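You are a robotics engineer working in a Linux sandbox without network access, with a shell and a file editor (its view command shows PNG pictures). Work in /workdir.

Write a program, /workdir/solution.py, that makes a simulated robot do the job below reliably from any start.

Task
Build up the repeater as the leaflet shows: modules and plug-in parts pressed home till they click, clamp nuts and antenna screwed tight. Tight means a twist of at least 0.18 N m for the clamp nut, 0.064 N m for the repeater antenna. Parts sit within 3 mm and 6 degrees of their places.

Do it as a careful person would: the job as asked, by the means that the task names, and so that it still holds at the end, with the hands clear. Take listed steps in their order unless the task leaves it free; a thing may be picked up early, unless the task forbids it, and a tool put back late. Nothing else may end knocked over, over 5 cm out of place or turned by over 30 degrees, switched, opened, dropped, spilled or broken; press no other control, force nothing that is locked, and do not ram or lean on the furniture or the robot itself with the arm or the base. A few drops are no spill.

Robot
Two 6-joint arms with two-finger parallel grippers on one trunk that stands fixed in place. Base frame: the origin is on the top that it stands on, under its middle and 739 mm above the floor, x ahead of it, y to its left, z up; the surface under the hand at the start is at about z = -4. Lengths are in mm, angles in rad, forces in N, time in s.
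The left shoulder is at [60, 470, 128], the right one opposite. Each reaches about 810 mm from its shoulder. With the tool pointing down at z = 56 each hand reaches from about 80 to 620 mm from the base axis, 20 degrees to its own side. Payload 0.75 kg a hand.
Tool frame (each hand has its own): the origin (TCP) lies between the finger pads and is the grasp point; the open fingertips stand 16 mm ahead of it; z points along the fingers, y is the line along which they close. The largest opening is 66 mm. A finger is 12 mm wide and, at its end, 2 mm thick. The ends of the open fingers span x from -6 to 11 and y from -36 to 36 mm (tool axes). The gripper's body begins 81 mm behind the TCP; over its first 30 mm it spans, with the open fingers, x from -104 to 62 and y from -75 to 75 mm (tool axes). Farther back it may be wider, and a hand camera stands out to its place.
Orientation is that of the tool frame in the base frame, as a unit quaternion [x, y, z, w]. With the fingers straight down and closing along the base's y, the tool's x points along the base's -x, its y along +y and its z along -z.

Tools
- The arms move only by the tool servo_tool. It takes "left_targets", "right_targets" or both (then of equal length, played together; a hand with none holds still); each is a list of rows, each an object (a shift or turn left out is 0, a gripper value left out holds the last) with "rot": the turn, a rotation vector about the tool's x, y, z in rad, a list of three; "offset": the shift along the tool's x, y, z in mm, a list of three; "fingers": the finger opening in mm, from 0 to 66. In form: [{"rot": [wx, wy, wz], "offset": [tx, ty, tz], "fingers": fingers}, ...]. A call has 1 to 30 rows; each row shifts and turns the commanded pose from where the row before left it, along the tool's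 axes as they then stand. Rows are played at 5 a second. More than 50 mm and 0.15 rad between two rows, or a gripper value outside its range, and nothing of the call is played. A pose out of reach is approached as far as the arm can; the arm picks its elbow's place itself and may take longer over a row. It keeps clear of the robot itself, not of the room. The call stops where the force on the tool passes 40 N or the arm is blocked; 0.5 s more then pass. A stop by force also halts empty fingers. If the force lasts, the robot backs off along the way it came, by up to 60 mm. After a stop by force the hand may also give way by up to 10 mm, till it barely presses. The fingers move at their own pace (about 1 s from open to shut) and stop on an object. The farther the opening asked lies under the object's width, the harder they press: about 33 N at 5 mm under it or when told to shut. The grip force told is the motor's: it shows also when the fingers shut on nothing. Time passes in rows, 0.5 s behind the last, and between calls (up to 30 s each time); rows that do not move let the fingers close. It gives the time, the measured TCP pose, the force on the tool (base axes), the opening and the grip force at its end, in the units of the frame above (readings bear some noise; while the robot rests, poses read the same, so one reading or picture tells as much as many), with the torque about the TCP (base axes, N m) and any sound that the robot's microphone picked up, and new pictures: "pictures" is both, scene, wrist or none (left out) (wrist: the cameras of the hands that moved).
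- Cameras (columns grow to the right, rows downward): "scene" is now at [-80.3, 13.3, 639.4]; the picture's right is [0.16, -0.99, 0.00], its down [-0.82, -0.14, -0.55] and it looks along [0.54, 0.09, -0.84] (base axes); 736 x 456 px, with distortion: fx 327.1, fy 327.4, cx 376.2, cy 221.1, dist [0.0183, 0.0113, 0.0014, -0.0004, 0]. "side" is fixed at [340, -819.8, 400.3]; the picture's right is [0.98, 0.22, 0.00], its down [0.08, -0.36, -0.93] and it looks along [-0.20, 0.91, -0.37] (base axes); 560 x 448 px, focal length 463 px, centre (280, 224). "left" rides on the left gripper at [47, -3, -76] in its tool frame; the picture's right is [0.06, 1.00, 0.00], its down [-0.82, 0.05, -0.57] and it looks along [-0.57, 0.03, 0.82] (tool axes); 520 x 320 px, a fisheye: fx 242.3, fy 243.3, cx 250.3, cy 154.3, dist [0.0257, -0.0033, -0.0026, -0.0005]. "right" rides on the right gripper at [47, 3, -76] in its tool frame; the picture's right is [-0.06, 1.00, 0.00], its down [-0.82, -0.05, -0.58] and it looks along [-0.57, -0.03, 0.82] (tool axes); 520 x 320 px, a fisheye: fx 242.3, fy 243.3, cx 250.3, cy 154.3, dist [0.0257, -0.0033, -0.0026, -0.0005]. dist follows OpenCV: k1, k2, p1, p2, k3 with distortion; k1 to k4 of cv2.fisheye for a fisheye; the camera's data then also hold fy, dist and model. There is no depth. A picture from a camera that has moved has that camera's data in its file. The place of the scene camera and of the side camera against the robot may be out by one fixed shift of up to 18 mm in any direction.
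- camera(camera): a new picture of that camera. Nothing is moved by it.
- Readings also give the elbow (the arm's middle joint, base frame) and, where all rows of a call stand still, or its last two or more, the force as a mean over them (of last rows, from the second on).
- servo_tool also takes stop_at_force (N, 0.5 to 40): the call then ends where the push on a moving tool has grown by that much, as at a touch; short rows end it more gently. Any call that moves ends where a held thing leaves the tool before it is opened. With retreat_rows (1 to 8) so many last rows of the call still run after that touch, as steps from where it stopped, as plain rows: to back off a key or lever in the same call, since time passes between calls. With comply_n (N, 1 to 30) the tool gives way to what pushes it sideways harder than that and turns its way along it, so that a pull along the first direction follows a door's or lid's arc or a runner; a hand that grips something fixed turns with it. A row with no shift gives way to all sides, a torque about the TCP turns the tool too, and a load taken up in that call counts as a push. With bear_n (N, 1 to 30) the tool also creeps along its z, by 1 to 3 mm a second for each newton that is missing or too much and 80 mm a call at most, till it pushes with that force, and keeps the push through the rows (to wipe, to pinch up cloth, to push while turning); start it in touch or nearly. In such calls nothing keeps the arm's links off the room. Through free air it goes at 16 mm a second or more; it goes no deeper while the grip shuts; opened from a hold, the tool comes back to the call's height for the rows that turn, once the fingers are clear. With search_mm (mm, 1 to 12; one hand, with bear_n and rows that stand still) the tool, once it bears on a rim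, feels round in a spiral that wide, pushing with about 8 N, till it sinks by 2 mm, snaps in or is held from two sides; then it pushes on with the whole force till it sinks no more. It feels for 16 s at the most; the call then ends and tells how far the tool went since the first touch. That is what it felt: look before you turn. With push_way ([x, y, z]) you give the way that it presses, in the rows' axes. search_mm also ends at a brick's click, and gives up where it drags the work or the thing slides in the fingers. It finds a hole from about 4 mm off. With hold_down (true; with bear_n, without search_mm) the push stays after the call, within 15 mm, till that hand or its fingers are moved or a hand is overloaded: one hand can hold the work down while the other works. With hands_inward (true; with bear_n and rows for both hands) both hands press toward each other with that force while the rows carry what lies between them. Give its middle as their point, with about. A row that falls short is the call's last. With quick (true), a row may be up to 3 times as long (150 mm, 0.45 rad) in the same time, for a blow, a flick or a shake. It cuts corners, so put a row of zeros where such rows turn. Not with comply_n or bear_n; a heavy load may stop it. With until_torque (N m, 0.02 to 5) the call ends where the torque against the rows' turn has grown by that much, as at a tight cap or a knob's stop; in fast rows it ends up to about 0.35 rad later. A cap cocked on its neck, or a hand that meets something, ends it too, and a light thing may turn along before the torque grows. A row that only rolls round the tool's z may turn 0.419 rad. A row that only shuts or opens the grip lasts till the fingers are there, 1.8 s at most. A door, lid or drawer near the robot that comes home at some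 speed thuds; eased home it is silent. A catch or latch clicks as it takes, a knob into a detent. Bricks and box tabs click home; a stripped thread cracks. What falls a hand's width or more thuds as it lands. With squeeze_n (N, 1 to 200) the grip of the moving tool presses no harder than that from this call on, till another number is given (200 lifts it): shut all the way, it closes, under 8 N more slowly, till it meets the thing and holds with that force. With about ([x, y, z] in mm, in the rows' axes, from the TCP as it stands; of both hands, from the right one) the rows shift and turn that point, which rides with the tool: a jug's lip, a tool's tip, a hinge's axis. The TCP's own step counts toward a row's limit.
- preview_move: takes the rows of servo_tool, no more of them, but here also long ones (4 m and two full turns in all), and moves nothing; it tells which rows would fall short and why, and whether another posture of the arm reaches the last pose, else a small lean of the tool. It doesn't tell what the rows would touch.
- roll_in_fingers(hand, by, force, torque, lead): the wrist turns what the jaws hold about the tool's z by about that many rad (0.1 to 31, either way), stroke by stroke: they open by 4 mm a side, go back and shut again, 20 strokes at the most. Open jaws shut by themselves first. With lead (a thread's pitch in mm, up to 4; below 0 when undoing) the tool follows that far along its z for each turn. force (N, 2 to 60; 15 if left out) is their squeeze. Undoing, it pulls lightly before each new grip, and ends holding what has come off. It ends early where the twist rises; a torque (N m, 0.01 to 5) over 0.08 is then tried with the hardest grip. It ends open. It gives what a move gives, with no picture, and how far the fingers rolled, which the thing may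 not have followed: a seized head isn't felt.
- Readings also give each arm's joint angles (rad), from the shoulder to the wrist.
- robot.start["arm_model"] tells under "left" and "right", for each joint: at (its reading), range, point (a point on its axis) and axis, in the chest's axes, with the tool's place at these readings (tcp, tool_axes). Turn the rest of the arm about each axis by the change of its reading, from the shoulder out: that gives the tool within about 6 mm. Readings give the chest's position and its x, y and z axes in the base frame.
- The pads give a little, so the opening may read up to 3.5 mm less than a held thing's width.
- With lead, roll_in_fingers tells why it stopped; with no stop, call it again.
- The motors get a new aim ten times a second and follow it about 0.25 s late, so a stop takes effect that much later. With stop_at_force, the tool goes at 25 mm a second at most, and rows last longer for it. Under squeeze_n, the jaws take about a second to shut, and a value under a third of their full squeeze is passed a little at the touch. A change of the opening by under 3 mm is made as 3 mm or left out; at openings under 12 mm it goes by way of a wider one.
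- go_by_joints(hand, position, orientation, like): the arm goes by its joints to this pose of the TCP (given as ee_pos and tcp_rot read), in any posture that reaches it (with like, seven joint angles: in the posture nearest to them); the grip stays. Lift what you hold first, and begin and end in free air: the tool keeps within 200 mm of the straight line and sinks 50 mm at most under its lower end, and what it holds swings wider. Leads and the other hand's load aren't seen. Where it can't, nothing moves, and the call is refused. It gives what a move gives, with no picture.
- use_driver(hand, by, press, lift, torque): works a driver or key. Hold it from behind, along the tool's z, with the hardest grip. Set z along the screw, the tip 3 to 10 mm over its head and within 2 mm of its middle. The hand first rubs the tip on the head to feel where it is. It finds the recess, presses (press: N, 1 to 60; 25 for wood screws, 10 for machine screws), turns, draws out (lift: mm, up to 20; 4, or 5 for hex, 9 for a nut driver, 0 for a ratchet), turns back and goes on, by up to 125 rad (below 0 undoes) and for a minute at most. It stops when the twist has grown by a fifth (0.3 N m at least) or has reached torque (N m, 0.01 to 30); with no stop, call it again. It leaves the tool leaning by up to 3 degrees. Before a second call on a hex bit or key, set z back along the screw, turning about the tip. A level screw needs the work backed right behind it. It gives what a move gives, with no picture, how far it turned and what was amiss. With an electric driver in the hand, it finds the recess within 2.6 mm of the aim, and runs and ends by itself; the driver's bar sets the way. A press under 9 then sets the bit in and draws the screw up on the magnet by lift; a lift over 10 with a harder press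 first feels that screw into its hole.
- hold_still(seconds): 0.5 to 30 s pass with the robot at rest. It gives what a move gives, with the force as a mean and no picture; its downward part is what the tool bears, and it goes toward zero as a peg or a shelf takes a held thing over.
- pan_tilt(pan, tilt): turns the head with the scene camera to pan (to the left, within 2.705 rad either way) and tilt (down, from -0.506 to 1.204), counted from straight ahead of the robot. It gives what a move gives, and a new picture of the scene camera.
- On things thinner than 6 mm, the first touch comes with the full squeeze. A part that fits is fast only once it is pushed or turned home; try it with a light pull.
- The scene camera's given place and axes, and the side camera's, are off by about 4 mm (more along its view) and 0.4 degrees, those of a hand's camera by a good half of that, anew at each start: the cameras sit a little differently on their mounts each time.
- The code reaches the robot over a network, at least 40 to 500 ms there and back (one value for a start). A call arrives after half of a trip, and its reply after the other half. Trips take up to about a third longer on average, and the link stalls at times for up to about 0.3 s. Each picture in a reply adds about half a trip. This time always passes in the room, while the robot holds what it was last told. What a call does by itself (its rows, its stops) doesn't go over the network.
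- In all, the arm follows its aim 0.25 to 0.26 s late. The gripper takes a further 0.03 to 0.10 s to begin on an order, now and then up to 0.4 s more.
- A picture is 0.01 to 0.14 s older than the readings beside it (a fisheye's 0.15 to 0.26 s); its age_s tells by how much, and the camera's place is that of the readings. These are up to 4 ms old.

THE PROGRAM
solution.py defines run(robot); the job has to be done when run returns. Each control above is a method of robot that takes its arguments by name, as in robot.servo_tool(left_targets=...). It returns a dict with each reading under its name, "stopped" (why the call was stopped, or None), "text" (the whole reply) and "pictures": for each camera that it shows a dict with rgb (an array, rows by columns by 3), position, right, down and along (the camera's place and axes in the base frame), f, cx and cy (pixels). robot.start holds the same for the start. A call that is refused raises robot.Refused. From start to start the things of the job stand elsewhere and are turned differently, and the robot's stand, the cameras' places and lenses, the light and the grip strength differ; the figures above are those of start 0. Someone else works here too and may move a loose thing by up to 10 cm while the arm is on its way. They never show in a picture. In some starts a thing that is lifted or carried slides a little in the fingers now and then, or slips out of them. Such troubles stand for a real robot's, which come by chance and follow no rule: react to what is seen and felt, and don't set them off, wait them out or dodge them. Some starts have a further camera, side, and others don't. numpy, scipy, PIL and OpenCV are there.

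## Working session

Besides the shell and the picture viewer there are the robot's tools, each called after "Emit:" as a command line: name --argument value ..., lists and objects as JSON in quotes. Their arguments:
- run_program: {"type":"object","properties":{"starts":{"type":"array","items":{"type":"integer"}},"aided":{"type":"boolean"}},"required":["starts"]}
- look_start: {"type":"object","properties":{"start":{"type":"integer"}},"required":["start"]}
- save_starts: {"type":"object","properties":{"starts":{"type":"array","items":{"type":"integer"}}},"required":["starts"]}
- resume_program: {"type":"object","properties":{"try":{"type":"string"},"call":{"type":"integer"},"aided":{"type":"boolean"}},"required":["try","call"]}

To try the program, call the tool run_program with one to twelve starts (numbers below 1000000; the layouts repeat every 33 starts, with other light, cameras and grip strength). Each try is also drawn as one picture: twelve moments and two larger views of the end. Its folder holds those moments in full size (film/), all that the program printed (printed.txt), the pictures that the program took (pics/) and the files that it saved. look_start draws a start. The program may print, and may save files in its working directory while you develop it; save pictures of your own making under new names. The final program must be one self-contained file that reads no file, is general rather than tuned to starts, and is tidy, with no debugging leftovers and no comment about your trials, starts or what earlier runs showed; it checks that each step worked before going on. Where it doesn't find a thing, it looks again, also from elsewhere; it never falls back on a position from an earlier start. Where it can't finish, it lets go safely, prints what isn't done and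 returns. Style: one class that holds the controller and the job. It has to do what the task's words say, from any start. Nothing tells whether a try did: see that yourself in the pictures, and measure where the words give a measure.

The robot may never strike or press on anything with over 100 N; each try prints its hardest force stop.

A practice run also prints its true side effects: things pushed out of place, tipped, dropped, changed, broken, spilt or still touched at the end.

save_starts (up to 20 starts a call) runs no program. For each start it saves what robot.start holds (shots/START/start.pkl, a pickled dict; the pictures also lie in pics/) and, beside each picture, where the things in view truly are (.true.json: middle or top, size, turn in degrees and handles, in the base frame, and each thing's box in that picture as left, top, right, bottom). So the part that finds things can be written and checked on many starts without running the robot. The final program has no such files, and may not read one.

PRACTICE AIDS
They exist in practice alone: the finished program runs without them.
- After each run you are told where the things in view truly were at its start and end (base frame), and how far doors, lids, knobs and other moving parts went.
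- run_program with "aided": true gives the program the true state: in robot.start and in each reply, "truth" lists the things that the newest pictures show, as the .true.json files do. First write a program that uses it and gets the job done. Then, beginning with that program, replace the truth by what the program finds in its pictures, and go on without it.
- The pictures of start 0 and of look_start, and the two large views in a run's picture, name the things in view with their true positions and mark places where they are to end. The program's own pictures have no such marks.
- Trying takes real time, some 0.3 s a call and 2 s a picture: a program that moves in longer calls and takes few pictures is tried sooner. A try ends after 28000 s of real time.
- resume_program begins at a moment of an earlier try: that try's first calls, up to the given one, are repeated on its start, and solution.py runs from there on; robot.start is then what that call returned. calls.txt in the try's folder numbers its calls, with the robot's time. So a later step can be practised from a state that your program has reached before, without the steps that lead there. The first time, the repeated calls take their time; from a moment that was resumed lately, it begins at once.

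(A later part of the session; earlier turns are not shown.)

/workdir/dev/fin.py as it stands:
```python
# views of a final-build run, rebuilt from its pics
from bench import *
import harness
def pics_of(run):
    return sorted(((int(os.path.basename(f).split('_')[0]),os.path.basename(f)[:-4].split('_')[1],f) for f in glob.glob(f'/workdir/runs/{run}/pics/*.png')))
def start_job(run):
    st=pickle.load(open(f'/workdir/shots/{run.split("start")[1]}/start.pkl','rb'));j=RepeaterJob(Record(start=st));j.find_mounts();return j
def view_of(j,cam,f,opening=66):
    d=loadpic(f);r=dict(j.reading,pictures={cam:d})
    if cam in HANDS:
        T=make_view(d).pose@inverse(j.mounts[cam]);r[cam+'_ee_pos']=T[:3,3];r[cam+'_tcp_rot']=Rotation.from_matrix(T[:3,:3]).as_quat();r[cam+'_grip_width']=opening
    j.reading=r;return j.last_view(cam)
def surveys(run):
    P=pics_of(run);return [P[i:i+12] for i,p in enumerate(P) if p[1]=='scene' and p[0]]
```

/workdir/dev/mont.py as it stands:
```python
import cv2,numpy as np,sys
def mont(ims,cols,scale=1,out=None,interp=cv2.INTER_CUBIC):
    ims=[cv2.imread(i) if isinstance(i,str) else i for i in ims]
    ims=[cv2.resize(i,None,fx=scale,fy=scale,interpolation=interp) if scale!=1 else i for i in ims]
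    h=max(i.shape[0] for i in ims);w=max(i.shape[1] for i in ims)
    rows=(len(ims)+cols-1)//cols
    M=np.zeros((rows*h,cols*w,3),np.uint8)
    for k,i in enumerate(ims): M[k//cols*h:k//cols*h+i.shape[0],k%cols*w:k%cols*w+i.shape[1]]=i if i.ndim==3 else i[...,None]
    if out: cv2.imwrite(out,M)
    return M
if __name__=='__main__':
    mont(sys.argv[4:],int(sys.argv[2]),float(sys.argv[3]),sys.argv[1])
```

Emit:
run_program --starts '[486,487,488,489,490,491,492,493,494,496,517,518]'

```text
start 486: the program ran to its end; ended at 2070 s after 814 calls; force stops 0; side effects: none; picture: runs/043_start486/film.png
truly, at the start (base frame, mm): clamp bar middle [252.0, 185.0, 9.0], turned -93.0 degrees; power module middle [455.0, 568.0, 8.0], turned 14.0 degrees; receiver module middle [431.0, 425.0, 8.0], turned -54.0 degrees; control module middle [323.0, 597.0, 8.0], turned -3.0 degrees; transmitter module middle [284.0, 458.0, 8.0], turned 96.0 degrees; orange link plug middle [138.0, -41.0, -2.0], turned 128.0 degrees; white link plug middle [469.0, 30.0, -2.0], turned -14.0 degrees; black link plug middle [503.0, -60.0, -2.0], turned -3.0 degrees; purple channel crystal middle [117.0, -226.0, -3.0], turned -90.0 degrees; teal channel crystal middle [483.0, 121.0, -3.0], turned 128.0 degrees; pink channel crystal middle [239.0, -87.0, -3.0], turned 173.0 degrees; brown channel crystal middle [176.0, 68.0, -3.0], turned -176.0 degrees; blade fuse middle [206.0, -200.0, -4.0], turned 135.0 degrees; blade fuse middle [502.0, -223.0, -4.0], turned -1.0 degrees; plan key middle [275.0, -191.0, 23.0], turned -94.0 degrees; squelch knob middle [526.0, -149.0, 1.0], turned -157.0 degrees
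truly, at the end (base frame, mm): clamp bar middle [420.0, 190.0, 69.0], turned 85.0 degrees; power module middle [381.0, 270.0, 34.0], turned -94.0 degrees; receiver module middle [377.0, 218.0, 34.0], turned -94.0 degrees; control module middle [373.0, 166.0, 39.0], turned -94.0 degrees; transmitter module middle [369.0, 115.0, 34.0], turned -94.0 degrees; orange link plug middle [331.0, 248.0, 69.0], turned 85.0 degrees; white link plug middle [327.0, 196.0, 69.0], turned 86.0 degrees; black link plug middle [323.0, 144.0, 69.0], turned 86.0 degrees; purple channel crystal middle [361.0, 219.0, 72.0], turned 86.0 degrees; teal channel crystal middle [391.0, 217.0, 72.0], turned 85.0 degrees; pink channel crystal middle [353.0, 116.0, 72.0], turned -94.0 degrees; brown channel crystal middle [383.0, 114.0, 72.0], turned 86.0 degrees; blade fuse middle [395.0, 269.0, 70.0], turned 85.0 degrees; blade fuse middle [365.0, 271.0, 70.0], turned 86.0 degrees; plan key middle [357.0, 168.0, 77.0], turned -94.0 degrees; squelch knob middle [387.0, 165.0, 73.0], turned 129.0 degrees
front fuse, attempt 1: the fingers did not close on it
pink crystal, attempt 1: stopped in row 6 (right hand): the held thing left the tool; the commanded pose is now the measured one
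The repeater is built up.

start 487: the program ran to its end; ended at 1999 s after 747 calls; force stops 0; side effects: none; picture: runs/043_start487/film.png
truly, at the start (base frame, mm): clamp bar middle [250.0, 100.0, 8.0], turned -93.0 degrees; power module middle [633.0, 358.0, 7.0], turned 79.0 degrees; receiver module middle [433.0, 283.0, 21.0], turned -81.0 degrees; control module middle [388.0, 418.0, 7.0], turned -167.0 degrees; transmitter module middle [268.0, 301.0, 7.0], turned 103.0 degrees; orange link plug middle [534.0, -235.0, -3.0], turned -162.0 degrees; white link plug middle [93.0, 14.0, -3.0], turned -40.0 degrees; black link plug middle [170.0, 99.0, -3.0], turned 138.0 degrees; purple channel crystal middle [346.0, -95.0, 6.0], turned -7.0 degrees; teal channel crystal middle [346.0, -82.0, -3.0], turned 175.0 degrees; pink channel crystal middle [550.0, -357.0, -3.0], turned -5.0 degrees; brown channel crystal middle [483.0, -51.0, -3.0], turned -9.0 degrees; blade fuse middle [160.0, -47.0, -4.0], turned 148.0 degrees; blade fuse middle [492.0, 22.0, -4.0], turned 17.0 degrees; plan key middle [268.0, -314.0, 22.0], turned -96.0 degrees; squelch knob middle [487.0, -315.0, 0.0], turned -141.0 degrees
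truly, at the end (base frame, mm): clamp bar middle [424.0, 62.0, 68.0], turned 84.0 degrees; power module middle [387.0, 145.0, 33.0], turned -96.0 degrees; receiver module middle [381.0, 93.0, 33.0], turned -96.0 degrees; control module middle [376.0, 41.0, 38.0], turned -96.0 degrees; transmitter module middle [370.0, -11.0, 33.0], turned -96.0 degrees; orange link plug middle [336.0, 124.0, 69.0], turned 83.0 degrees; white link plug middle [331.0, 72.0, 69.0], turned 83.0 degrees; black link plug middle [325.0, 21.0, 69.0], turned 83.0 degrees; purple channel crystal middle [365.0, 95.0, 71.0], turned -96.0 degrees; teal channel crystal middle [395.0, 92.0, 71.0], turned 83.0 degrees; pink channel crystal middle [354.0, -9.0, 72.0], turned 82.0 degrees; brown channel crystal middle [384.0, -12.0, 72.0], turned 85.0 degrees; blade fuse middle [371.0, 146.0, 70.0], turned 84.0 degrees; blade fuse middle [401.0, 143.0, 69.0], turned 84.0 degrees; plan key middle [360.0, 43.0, 77.0], turned -96.0 degrees; squelch knob middle [390.0, 40.0, 72.0], turned 81.0 degrees
The repeater is built up.

start 488: the program ran to its end; ended at 1961 s after 782 calls; force stops 0; side effects: none; picture: runs/043_start488/film.png
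truly, at the start (base frame, mm): clamp bar middle [226.0, 142.0, 10.0], turned -88.0 degrees; power module middle [394.0, 379.0, 9.0], turned 8.0 degrees; receiver module middle [186.0, 358.0, 9.0], turned 123.0 degrees; control module middle [547.0, 431.0, 9.0], turned -172.0 degrees; transmitter module middle [347.0, 546.0, 9.0], turned 89.0 degrees; orange link plug middle [521.0, -157.0, -1.0], turned 24.0 degrees; white link plug middle [557.0, -256.0, -1.0], turned -11.0 degrees; black link plug middle [146.0, -92.0, -1.0], turned 23.0 degrees; purple channel crystal middle [286.0, -19.0, -2.0], turned 66.0 degrees; teal channel crystal middle [160.0, 28.0, -2.0], turned -140.0 degrees; pink channel crystal middle [473.0, -102.0, -2.0], turned 40.0 degrees; brown channel crystal middle [492.0, -260.0, -2.0], turned -23.0 degrees; blade fuse middle [87.0, -192.0, -3.0], turned -90.0 degrees; blade fuse middle [460.0, -53.0, -3.0], turned -93.0 degrees; plan key middle [251.0, -244.0, 24.0], turned -93.0 degrees; squelch knob middle [168.0, -30.0, 2.0], turned 103.0 degrees
truly, at the end (base frame, mm): clamp bar middle [387.0, 140.0, 70.0], turned -93.0 degrees; power module middle [345.0, 220.0, 35.0], turned -93.0 degrees; receiver module middle [342.0, 168.0, 35.0], turned -93.0 degrees; control module middle [340.0, 116.0, 40.0], turned -93.0 degrees; transmitter module middle [337.0, 64.0, 35.0], turned -93.0 degrees; orange link plug middle [296.0, 196.0, 70.0], turned 87.0 degrees; white link plug middle [293.0, 144.0, 70.0], turned 87.0 degrees; black link plug middle [290.0, 92.0, 70.0], turned 87.0 degrees; purple channel crystal middle [326.0, 169.0, 73.0], turned 87.0 degrees; teal channel crystal middle [356.0, 167.0, 73.0], turned 86.0 degrees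; pink channel crystal middle [321.0, 65.0, 73.0], turned 87.0 degrees; brown channel crystal middle [351.0, 63.0, 73.0], turned 87.0 degrees; blade fuse middle [329.0, 220.0, 71.0], turned -92.0 degrees; blade fuse middle [359.0, 219.0, 71.0], turned -94.0 degrees; plan key middle [324.0, 117.0, 78.0], turned -95.0 degrees; squelch knob middle [354.0, 115.0, 74.0], turned -32.0 degrees
left clamp nut, attempt 1: the fingers did not close on it
The repeater is built up.

start 489: the program ran to its end; ended at 2196 s after 835 calls; force stops 0; side effects: none; picture: runs/043_start489/film.png
truly, at the start (base frame, mm): clamp bar middle [218.0, 23.0, 17.0], turned -91.0 degrees; power module middle [229.0, 352.0, 16.0], turned -65.0 degrees; receiver module middle [85.0, 210.0, 16.0], turned -88.0 degrees; control module middle [401.0, 488.0, 16.0], turned -62.0 degrees; transmitter module middle [398.0, 305.0, 16.0], turned -60.0 degrees; orange link plug middle [133.0, -85.0, 6.0], turned 141.0 degrees; white link plug middle [533.0, -272.0, 6.0], turned -82.0 degrees; black link plug middle [221.0, -171.0, 6.0], turned -54.0 degrees; purple channel crystal middle [458.0, -98.0, 5.0], turned -46.0 degrees; teal channel crystal middle [132.0, -25.0, 5.0], turned 13.0 degrees; pink channel crystal middle [106.0, -300.0, 5.0], turned -57.0 degrees; brown channel crystal middle [122.0, -222.0, 5.0], turned 9.0 degrees; blade fuse middle [293.0, -151.0, 4.0], turned 7.0 degrees; blade fuse middle [215.0, -404.0, 4.0], turned -34.0 degrees; plan key middle [283.0, -379.0, 31.0], turned -88.0 degrees; squelch knob middle [521.0, -348.0, 9.0], turned -115.0 degrees
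truly, at the end (base frame, mm): clamp bar middle [385.0, 15.0, 76.0], turned -88.0 degrees; power module middle [337.0, 92.0, 41.0], turned -88.0 degrees; receiver module middle [338.0, 40.0, 41.0], turned -88.0 degrees; control module middle [340.0, -12.0, 46.0], turned -88.0 degrees; transmitter module middle [342.0, -64.0, 42.0], turned -88.0 degrees; orange link plug middle [290.0, 64.0, 77.0], turned 91.0 degrees; white link plug middle [291.0, 12.0, 77.0], turned 93.0 degrees; black link plug middle [293.0, -40.0, 77.0], turned 92.0 degrees; purple channel crystal middle [323.0, 39.0, 80.0], turned 92.0 degrees; teal channel crystal middle [352.0, 40.0, 79.0], turned 92.0 degrees; pink channel crystal middle [326.0, -65.0, 80.0], turned 92.0 degrees; brown channel crystal middle [356.0, -64.0, 80.0], turned 92.0 degrees; blade fuse middle [321.0, 92.0, 78.0], turned 93.0 degrees; blade fuse middle [351.0, 92.0, 77.0], turned 92.0 degrees; plan key middle [324.0, -12.0, 85.0], turned -88.0 degrees; squelch knob middle [354.0, -12.0, 81.0], turned -87.0 degrees
transmitter module, attempt 1: no free way for the arm
transmitter module, attempt 2: no free way for the arm
transmitter module, attempt 3: no free way for the arm
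left clamp nut, attempt 1: it does not stand in its seat
The repeater is built up.

start 490: the program ran to its end; ended at 2298 s after 873 calls; force stops 0; side effects: none; picture: runs/043_start490/film.png
truly, at the start (base frame, mm): clamp bar middle [203.0, 83.0, 14.0], turned -89.0 degrees; power module middle [360.0, 607.0, 13.0], turned -47.0 degrees; receiver module middle [99.0, 113.0, 13.0], turned 7.0 degrees; control module middle [420.0, 368.0, 13.0], turned -87.0 degrees; transmitter module middle [258.0, 307.0, 13.0], turned 28.0 degrees; orange link plug middle [130.0, -231.0, 3.0], turned 125.0 degrees; white link plug middle [167.0, -326.0, 3.0], turned 128.0 degrees; black link plug middle [456.0, 47.0, 3.0], turned 52.0 degrees; purple channel crystal middle [137.0, -25.0, 3.0], turned 8.0 degrees; teal channel crystal middle [236.0, 96.0, 3.0], turned 23.0 degrees; pink channel crystal middle [217.0, -182.0, 3.0], turned -37.0 degrees; brown channel crystal middle [531.0, -206.0, 3.0], turned -100.0 degrees; blade fuse middle [236.0, -8.0, 2.0], turned 48.0 degrees; blade fuse middle [215.0, -93.0, 2.0], turned -77.0 degrees; plan key middle [272.0, -307.0, 28.0], turned -89.0 degrees; squelch knob middle [319.0, -392.0, 7.0], turned -4.0 degrees
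truly, at the end (base frame, mm): clamp bar middle [383.0, 85.0, 74.0], turned -90.0 degrees; power module middle [337.0, 162.0, 39.0], turned -90.0 degrees; receiver module middle [338.0, 110.0, 39.0], turned -89.0 degrees; control module middle [338.0, 58.0, 44.0], turned -89.0 degrees; transmitter module middle [339.0, 6.0, 39.0], turned -89.0 degrees; orange link plug middle [290.0, 136.0, 74.0], turned 90.0 degrees; white link plug middle [290.0, 83.0, 74.0], turned 91.0 degrees; black link plug middle [290.0, 32.0, 74.0], turned 90.0 degrees; purple channel crystal middle [322.0, 110.0, 77.0], turned 90.0 degrees; teal channel crystal middle [352.0, 110.0, 77.0], turned 90.0 degrees; pink channel crystal middle [323.0, 6.0, 77.0], turned 91.0 degrees; brown channel crystal middle [353.0, 6.0, 77.0], turned 91.0 degrees; blade fuse middle [321.0, 163.0, 76.0], turned 91.0 degrees; blade fuse middle [351.0, 162.0, 75.0], turned 90.0 degrees; plan key middle [322.0, 58.0, 82.0], turned -89.0 degrees; squelch knob middle [352.0, 58.0, 78.0], turned -146.0 degrees
power module, attempt 1: stopped in row 9 (left hand): the held thing left the tool; the commanded pose is now the measured one
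control module, attempt 1: it is not where it was
right clamp nut, attempt 1: stopped in row 12 (right hand): the held thing left the tool; the commanded pose is now the measured one
orange link, attempt 1: it hangs by its edge
The repeater is built up.

start 491: the program ran to its end; ended at 2140 s after 915 calls; force stops 0; side effects: none; picture: runs/043_start491/film.png
truly, at the start (base frame, mm): clamp bar middle [179.0, 129.0, 17.0], turned -93.0 degrees; power module middle [74.0, 141.0, 16.0], turned 148.0 degrees; receiver module middle [295.0, 410.0, 16.0], turned 2.0 degrees; control module middle [341.0, 598.0, 16.0], turned -145.0 degrees; transmitter module middle [447.0, 435.0, 16.0], turned -14.0 degrees; orange link plug middle [197.0, -198.0, 6.0], turned 97.0 degrees; white link plug middle [531.0, -300.0, 6.0], turned 16.0 degrees; black link plug middle [130.0, -207.0, 6.0], turned 139.0 degrees; purple channel crystal middle [206.0, -47.0, 5.0], turned -64.0 degrees; teal channel crystal middle [598.0, -181.0, 5.0], turned -11.0 degrees; pink channel crystal middle [222.0, 84.0, 5.0], turned -160.0 degrees; brown channel crystal middle [223.0, -15.0, 5.0], turned 2.0 degrees; blade fuse middle [138.0, -38.0, 4.0], turned 82.0 degrees; blade fuse middle [424.0, 128.0, 4.0], turned 81.0 degrees; plan key middle [252.0, -276.0, 31.0], turned -90.0 degrees; squelch knob middle [273.0, -97.0, 27.0], turned -161.0 degrees
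truly, at the end (base frame, mm): clamp bar middle [366.0, 114.0, 76.0], turned -90.0 degrees; power module middle [320.0, 192.0, 42.0], turned -90.0 degrees; receiver module middle [320.0, 140.0, 42.0], turned -90.0 degrees; control module middle [321.0, 88.0, 47.0], turned -90.0 degrees; transmitter module middle [321.0, 36.0, 42.0], turned -90.0 degrees; orange link plug middle [272.0, 166.0, 77.0], turned 90.0 degrees; white link plug middle [273.0, 114.0, 77.0], turned 90.0 degrees; black link plug middle [273.0, 62.0, 77.0], turned 90.0 degrees; purple channel crystal middle [305.0, 140.0, 80.0], turned 90.0 degrees; teal channel crystal middle [335.0, 140.0, 80.0], turned 90.0 degrees; pink channel crystal middle [305.0, 36.0, 80.0], turned -91.0 degrees; brown channel crystal middle [335.0, 37.0, 80.0], turned 91.0 degrees; blade fuse middle [334.0, 193.0, 78.0], turned 89.0 degrees; blade fuse middle [304.0, 192.0, 78.0], turned -90.0 degrees; plan key middle [305.0, 88.0, 85.0], turned -90.0 degrees; squelch knob middle [335.0, 89.0, 81.0], turned 54.0 degrees
power module, attempt 1: it has slid too far in the fingers
pink crystal, attempt 1: stopped in row 8 (left hand): the held thing left the tool; the commanded pose is now the measured one
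pink crystal, attempt 2: it does not go in
The repeater is built up.

start 492: the program ran to its end; ended at 2024 s after 840 calls; force stops 0; side effects: none; picture: runs/043_start492/film.png
truly, at the start (base frame, mm): clamp bar middle [210.0, 76.0, 8.0], turned -115.0 degrees; power module middle [417.0, 370.0, 21.0], turned -112.0 degrees; receiver module middle [282.0, 279.0, 7.0], turned 82.0 degrees; control module middle [553.0, 403.0, 7.0], turned -12.0 degrees; transmitter module middle [260.0, 401.0, 7.0], turned 121.0 degrees; orange link plug middle [211.0, -88.0, -3.0], turned 153.0 degrees; white link plug middle [666.0, -248.0, -3.0], turned 171.0 degrees; black link plug middle [574.0, -343.0, -3.0], turned -13.0 degrees; purple channel crystal middle [476.0, 70.0, -3.0], turned -6.0 degrees; teal channel crystal middle [194.0, -262.0, -3.0], turned -72.0 degrees; pink channel crystal middle [93.0, -111.0, -3.0], turned -105.0 degrees; brown channel crystal middle [554.0, -265.0, -3.0], turned -24.0 degrees; blade fuse middle [502.0, -368.0, -4.0], turned 100.0 degrees; blade fuse middle [310.0, -367.0, -4.0], turned -75.0 degrees; plan key middle [273.0, -299.0, 22.0], turned -93.0 degrees; squelch knob middle [489.0, -173.0, 0.0], turned 124.0 degrees
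truly, at the end (base frame, mm): clamp bar middle [411.0, 83.0, 68.0], turned 86.0 degrees; power module middle [371.0, 164.0, 33.0], turned -93.0 degrees; receiver module middle [368.0, 112.0, 33.0], turned -93.0 degrees; control module middle [365.0, 60.0, 38.0], turned -94.0 degrees; transmitter module middle [361.0, 8.0, 33.0], turned -93.0 degrees; orange link plug middle [321.0, 141.0, 68.0], turned 86.0 degrees; white link plug middle [318.0, 89.0, 68.0], turned 86.0 degrees; black link plug middle [315.0, 37.0, 68.0], turned 87.0 degrees; purple channel crystal middle [352.0, 113.0, 71.0], turned 86.0 degrees; teal channel crystal middle [382.0, 111.0, 71.0], turned 87.0 degrees; pink channel crystal middle [345.0, 9.0, 71.0], turned 87.0 degrees; brown channel crystal middle [375.0, 7.0, 71.0], turned 87.0 degrees; blade fuse middle [385.0, 163.0, 69.0], turned 87.0 degrees; blade fuse middle [355.0, 165.0, 69.0], turned 86.0 degrees; plan key middle [349.0, 61.0, 76.0], turned 86.0 degrees; squelch knob middle [379.0, 59.0, 72.0], turned 142.0 degrees
receiver module, attempt 1: stopped in row 16 (left hand): the held thing left the tool; the commanded pose is now the measured one
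The repeater is built up.

start 493: the program ran to its end; ended at 1928 s after 780 calls; force stops 0; side effects: none; picture: runs/043_start493/film.png
truly, at the start (base frame, mm): clamp bar middle [135.0, 179.0, 9.0], turned -75.0 degrees; power module middle [379.0, 478.0, 8.0], turned 135.0 degrees; receiver module middle [266.0, 382.0, 8.0], turned -169.0 degrees; control module middle [218.0, 657.0, 8.0], turned 170.0 degrees; transmitter module middle [35.0, 222.0, 8.0], turned -155.0 degrees; orange link plug middle [537.0, -144.0, -2.0], turned 54.0 degrees; white link plug middle [382.0, -293.0, -2.0], turned 3.0 degrees; black link plug middle [223.0, -300.0, -2.0], turned -83.0 degrees; purple channel crystal middle [301.0, -294.0, -2.0], turned -72.0 degrees; teal channel crystal middle [399.0, 288.0, -2.0], turned 162.0 degrees; pink channel crystal middle [87.0, -152.0, -2.0], turned -90.0 degrees; brown channel crystal middle [481.0, -89.0, -2.0], turned -96.0 degrees; blade fuse middle [189.0, 240.0, -3.0], turned -77.0 degrees; blade fuse middle [213.0, -106.0, -3.0], turned 69.0 degrees; plan key middle [274.0, -237.0, 23.0], turned -83.0 degrees; squelch knob middle [119.0, 19.0, 1.0], turned -13.0 degrees
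truly, at the end (base frame, mm): clamp bar middle [344.0, 164.0, 69.0], turned -83.0 degrees; power module middle [290.0, 236.0, 34.0], turned -83.0 degrees; receiver module middle [296.0, 184.0, 34.0], turned -83.0 degrees; control module middle [302.0, 132.0, 39.0], turned -83.0 degrees; transmitter module middle [308.0, 81.0, 34.0], turned -83.0 degrees; orange link plug middle [246.0, 204.0, 69.0], turned 97.0 degrees; white link plug middle [252.0, 152.0, 69.0], turned 96.0 degrees; black link plug middle [257.0, 101.0, 69.0], turned 97.0 degrees; purple channel crystal middle [280.0, 182.0, 72.0], turned -83.0 degrees; teal channel crystal middle [310.0, 186.0, 72.0], turned 96.0 degrees; pink channel crystal middle [292.0, 79.0, 72.0], turned 96.0 degrees; brown channel crystal middle [322.0, 82.0, 72.0], turned 96.0 degrees; blade fuse middle [274.0, 233.0, 71.0], turned -83.0 degrees; blade fuse middle [304.0, 238.0, 70.0], turned -84.0 degrees; plan key middle [286.0, 130.0, 77.0], turned 96.0 degrees; squelch knob middle [316.0, 134.0, 73.0], turned 26.0 degrees
rear fuse, attempt 1: it has slid too far in the fingers
rear fuse, attempt 2: it does not stand in its seat
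The repeater is built up.

start 494: the program ran to its end; ended at 2140 s after 766 calls; force stops 0; side effects: none; picture: runs/043_start494/film.png
truly, at the start (base frame, mm): clamp bar middle [261.0, 80.0, 11.0], turned -82.0 degrees; power module middle [156.0, 256.0, 10.0], turned 23.0 degrees; receiver module middle [285.0, 265.0, 24.0], turned -91.0 degrees; control module middle [432.0, 366.0, 10.0], turned 60.0 degrees; transmitter module middle [280.0, 530.0, 10.0], turned -59.0 degrees; orange link plug middle [164.0, -288.0, 0.0], turned -96.0 degrees; white link plug middle [273.0, -230.0, 0.0], turned -91.0 degrees; black link plug middle [195.0, -197.0, 0.0], turned -115.0 degrees; purple channel crystal middle [216.0, -49.0, -1.0], turned 78.0 degrees; teal channel crystal middle [667.0, -240.0, -1.0], turned 98.0 degrees; pink channel crystal middle [561.0, -202.0, -1.0], turned 167.0 degrees; brown channel crystal middle [310.0, -135.0, -1.0], turned -82.0 degrees; blade fuse middle [260.0, -101.0, -2.0], turned 78.0 degrees; blade fuse middle [489.0, 48.0, -2.0], turned -90.0 degrees; plan key middle [337.0, -354.0, 25.0], turned -85.0 degrees; squelch knob middle [252.0, -354.0, 3.0], turned 48.0 degrees
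truly, at the end (base frame, mm): clamp bar middle [421.0, 43.0, 71.0], turned 95.0 degrees; power module middle [369.0, 118.0, 36.0], turned -86.0 degrees; receiver module middle [373.0, 66.0, 36.0], turned -85.0 degrees; control module middle [377.0, 14.0, 41.0], turned -85.0 degrees; transmitter module middle [382.0, -38.0, 36.0], turned -85.0 degrees; orange link plug middle [323.0, 88.0, 71.0], turned 95.0 degrees; white link plug middle [328.0, 36.0, 71.0], turned 95.0 degrees; black link plug middle [332.0, -16.0, 71.0], turned 95.0 degrees; purple channel crystal middle [357.0, 65.0, 74.0], turned 95.0 degrees; teal channel crystal middle [387.0, 67.0, 74.0], turned 95.0 degrees; pink channel crystal middle [366.0, -39.0, 74.0], turned 95.0 degrees; brown channel crystal middle [396.0, -37.0, 74.0], turned 94.0 degrees; blade fuse middle [353.0, 116.0, 72.0], turned 94.0 degrees; blade fuse middle [383.0, 119.0, 72.0], turned 93.0 degrees; plan key middle [361.0, 13.0, 79.0], turned -87.0 degrees; squelch knob middle [391.0, 15.0, 75.0], turned 177.0 degrees
left clamp nut, attempt 1: no free way for the arm
left clamp nut, attempt 2: no free way for the arm
The repeater is built up.

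start 496: the program ran to its end; ended at 2085 s after 831 calls; force stops 0; side effects: none; picture: runs/043_start496/film.png
truly, at the start (base frame, mm): clamp bar middle [186.0, 216.0, 15.0], turned -72.0 degrees; power module middle [382.0, 532.0, 14.0], turned -4.0 degrees; receiver module middle [100.0, 240.0, 14.0], turned -174.0 degrees; control module middle [142.0, 660.0, 14.0], turned 168.0 degrees; transmitter module middle [209.0, 478.0, 14.0], turned -170.0 degrees; orange link plug middle [95.0, -58.0, 4.0], turned 165.0 degrees; white link plug middle [366.0, -245.0, 4.0], turned -155.0 degrees; black link plug middle [429.0, -244.0, 4.0], turned -148.0 degrees; purple channel crystal middle [199.0, 34.0, 4.0], turned 49.0 degrees; teal channel crystal middle [531.0, -47.0, 4.0], turned -37.0 degrees; pink channel crystal middle [449.0, 66.0, 4.0], turned 61.0 degrees; brown channel crystal middle [47.0, 93.0, 4.0], turned -49.0 degrees; blade fuse middle [478.0, -64.0, 3.0], turned 118.0 degrees; blade fuse middle [202.0, -55.0, 3.0], turned -26.0 degrees; plan key middle [284.0, -192.0, 29.0], turned -85.0 degrees; squelch knob middle [528.0, -105.0, 7.0], turned -96.0 degrees
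truly, at the end (base frame, mm): clamp bar middle [364.0, 207.0, 75.0], turned -85.0 degrees; power module middle [312.0, 280.0, 40.0], turned -85.0 degrees; receiver module middle [317.0, 228.0, 40.0], turned -85.0 degrees; control module middle [322.0, 177.0, 45.0], turned -85.0 degrees; transmitter module middle [326.0, 125.0, 40.0], turned -85.0 degrees; orange link plug middle [267.0, 250.0, 75.0], turned 95.0 degrees; white link plug middle [272.0, 198.0, 75.0], turned 95.0 degrees; black link plug middle [276.0, 147.0, 75.0], turned 95.0 degrees; purple channel crystal middle [301.0, 227.0, 78.0], turned 95.0 degrees; teal channel crystal middle [331.0, 230.0, 78.0], turned 94.0 degrees; pink channel crystal middle [310.0, 123.0, 78.0], turned 95.0 degrees; brown channel crystal middle [340.0, 126.0, 78.0], turned 94.0 degrees; blade fuse middle [326.0, 281.0, 76.0], turned 96.0 degrees; blade fuse middle [297.0, 279.0, 77.0], turned -85.0 degrees; plan key middle [306.0, 175.0, 83.0], turned 95.0 degrees; squelch knob middle [335.0, 178.0, 79.0], turned -124.0 degrees
The repeater is built up.

start 517: the program ran to its end; ended at 2260 s after 922 calls; force stops 1, the hardest at 40 N; side effects: none; picture: runs/043_start517/film.png
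truly, at the start (base frame, mm): clamp bar middle [258.0, -7.0, 16.0], turned -89.0 degrees; power module middle [414.0, 310.0, 15.0], turned -133.0 degrees; receiver module middle [287.0, 205.0, 15.0], turned 109.0 degrees; control module middle [484.0, 467.0, 15.0], turned 61.0 degrees; transmitter module middle [215.0, 347.0, 15.0], turned 154.0 degrees; orange link plug middle [205.0, -432.0, 5.0], turned -79.0 degrees; white link plug middle [195.0, -108.0, 5.0], turned 22.0 degrees; black link plug middle [212.0, -252.0, 5.0], turned 162.0 degrees; purple channel crystal middle [70.0, -285.0, 4.0], turned 45.0 degrees; teal channel crystal middle [159.0, 105.0, 4.0], turned -161.0 degrees; pink channel crystal middle [563.0, -244.0, 4.0], turned 125.0 degrees; brown channel crystal middle [493.0, -115.0, 4.0], turned -156.0 degrees; blade fuse middle [557.0, -420.0, 3.0], turned -48.0 degrees; blade fuse middle [520.0, -335.0, 3.0], turned -67.0 degrees; plan key middle [299.0, -381.0, 30.0], turned -91.0 degrees; squelch knob middle [389.0, -177.0, 26.0], turned 97.0 degrees
truly, at the end (base frame, mm): clamp bar middle [419.0, 6.0, 76.0], turned -91.0 degrees; power module middle [375.0, 85.0, 41.0], turned -91.0 degrees; receiver module middle [374.0, 33.0, 41.0], turned -91.0 degrees; control module middle [373.0, -19.0, 46.0], turned -91.0 degrees; transmitter module middle [371.0, -71.0, 41.0], turned -91.0 degrees; orange link plug middle [326.0, 60.0, 76.0], turned 89.0 degrees; white link plug middle [325.0, 8.0, 76.0], turned 89.0 degrees; black link plug middle [324.0, -44.0, 76.0], turned 89.0 degrees; purple channel crystal middle [358.0, 33.0, 79.0], turned 89.0 degrees; teal channel crystal middle [388.0, 32.0, 79.0], turned 88.0 degrees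; pink channel crystal middle [355.0, -71.0, 79.0], turned 89.0 degrees; brown channel crystal middle [385.0, -71.0, 79.0], turned 89.0 degrees; blade fuse middle [359.0, 85.0, 77.0], turned 88.0 degrees; blade fuse middle [389.0, 84.0, 77.0], turned 88.0 degrees; plan key middle [357.0, -19.0, 84.0], turned -91.0 degrees; squelch knob middle [387.0, -20.0, 80.0], turned -26.0 degrees
right clamp nut, attempt 1: stopped in row 5 (right hand): the force on the tool passed its limit at 40 N (the readings are from after the stop); the commanded pose is now the measured one
antenna, attempt 1: it hangs by its edge
The repeater is built up.

start 518: the program ran to its end; ended at 2233 s after 831 calls; force stops 0; side effects: none; picture: runs/043_start518/film.png
truly, at the start (base frame, mm): clamp bar middle [222.0, 164.0, 16.0], turned -81.0 degrees; power module middle [595.0, 421.0, 15.0], turned -126.0 degrees; receiver module middle [262.0, 534.0, 15.0], turned 80.0 degrees; control module middle [117.0, 270.0, 15.0], turned 180.0 degrees; transmitter module middle [441.0, 335.0, 15.0], turned 166.0 degrees; orange link plug middle [45.0, -128.0, 5.0], turned 17.0 degrees; white link plug middle [178.0, -193.0, 5.0], turned 49.0 degrees; black link plug middle [119.0, 50.0, 5.0], turned 9.0 degrees; purple channel crystal middle [520.0, -364.0, 4.0], turned -9.0 degrees; teal channel crystal middle [112.0, -259.0, 4.0], turned 179.0 degrees; pink channel crystal middle [359.0, -70.0, 4.0], turned -4.0 degrees; brown channel crystal middle [610.0, -209.0, 4.0], turned -156.0 degrees; blade fuse middle [215.0, -59.0, 3.0], turned -4.0 degrees; blade fuse middle [190.0, -385.0, 3.0], turned -146.0 degrees; plan key middle [258.0, -300.0, 30.0], turned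 -93.0 degrees; squelch knob middle [474.0, -382.0, 8.0], turned -50.0 degrees
truly, at the end (base frame, mm): clamp bar middle [393.0, 84.0, 76.0], turned -93.0 degrees; power module middle [351.0, 164.0, 41.0], turned -93.0 degrees; receiver module middle [349.0, 112.0, 41.0], turned -93.0 degrees; control module middle [346.0, 60.0, 46.0], turned -93.0 degrees; transmitter module middle [344.0, 8.0, 41.0], turned -93.0 degrees; orange link plug middle [302.0, 140.0, 76.0], turned 86.0 degrees; white link plug middle [299.0, 88.0, 76.0], turned 87.0 degrees; black link plug middle [297.0, 36.0, 76.0], turned 87.0 degrees; purple channel crystal middle [333.0, 113.0, 79.0], turned 87.0 degrees; teal channel crystal middle [363.0, 111.0, 79.0], turned 87.0 degrees; pink channel crystal middle [328.0, 9.0, 79.0], turned 88.0 degrees; brown channel crystal middle [358.0, 7.0, 79.0], turned 87.0 degrees; blade fuse middle [335.0, 164.0, 77.0], turned 87.0 degrees; blade fuse middle [365.0, 163.0, 77.0], turned 87.0 degrees; plan key middle [330.0, 60.0, 84.0], turned 87.0 degrees; squelch knob middle [360.0, 59.0, 80.0], turned -22.0 degrees
squelch knob, attempt 1: it does not stand in its seat
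The repeater is built up.
```

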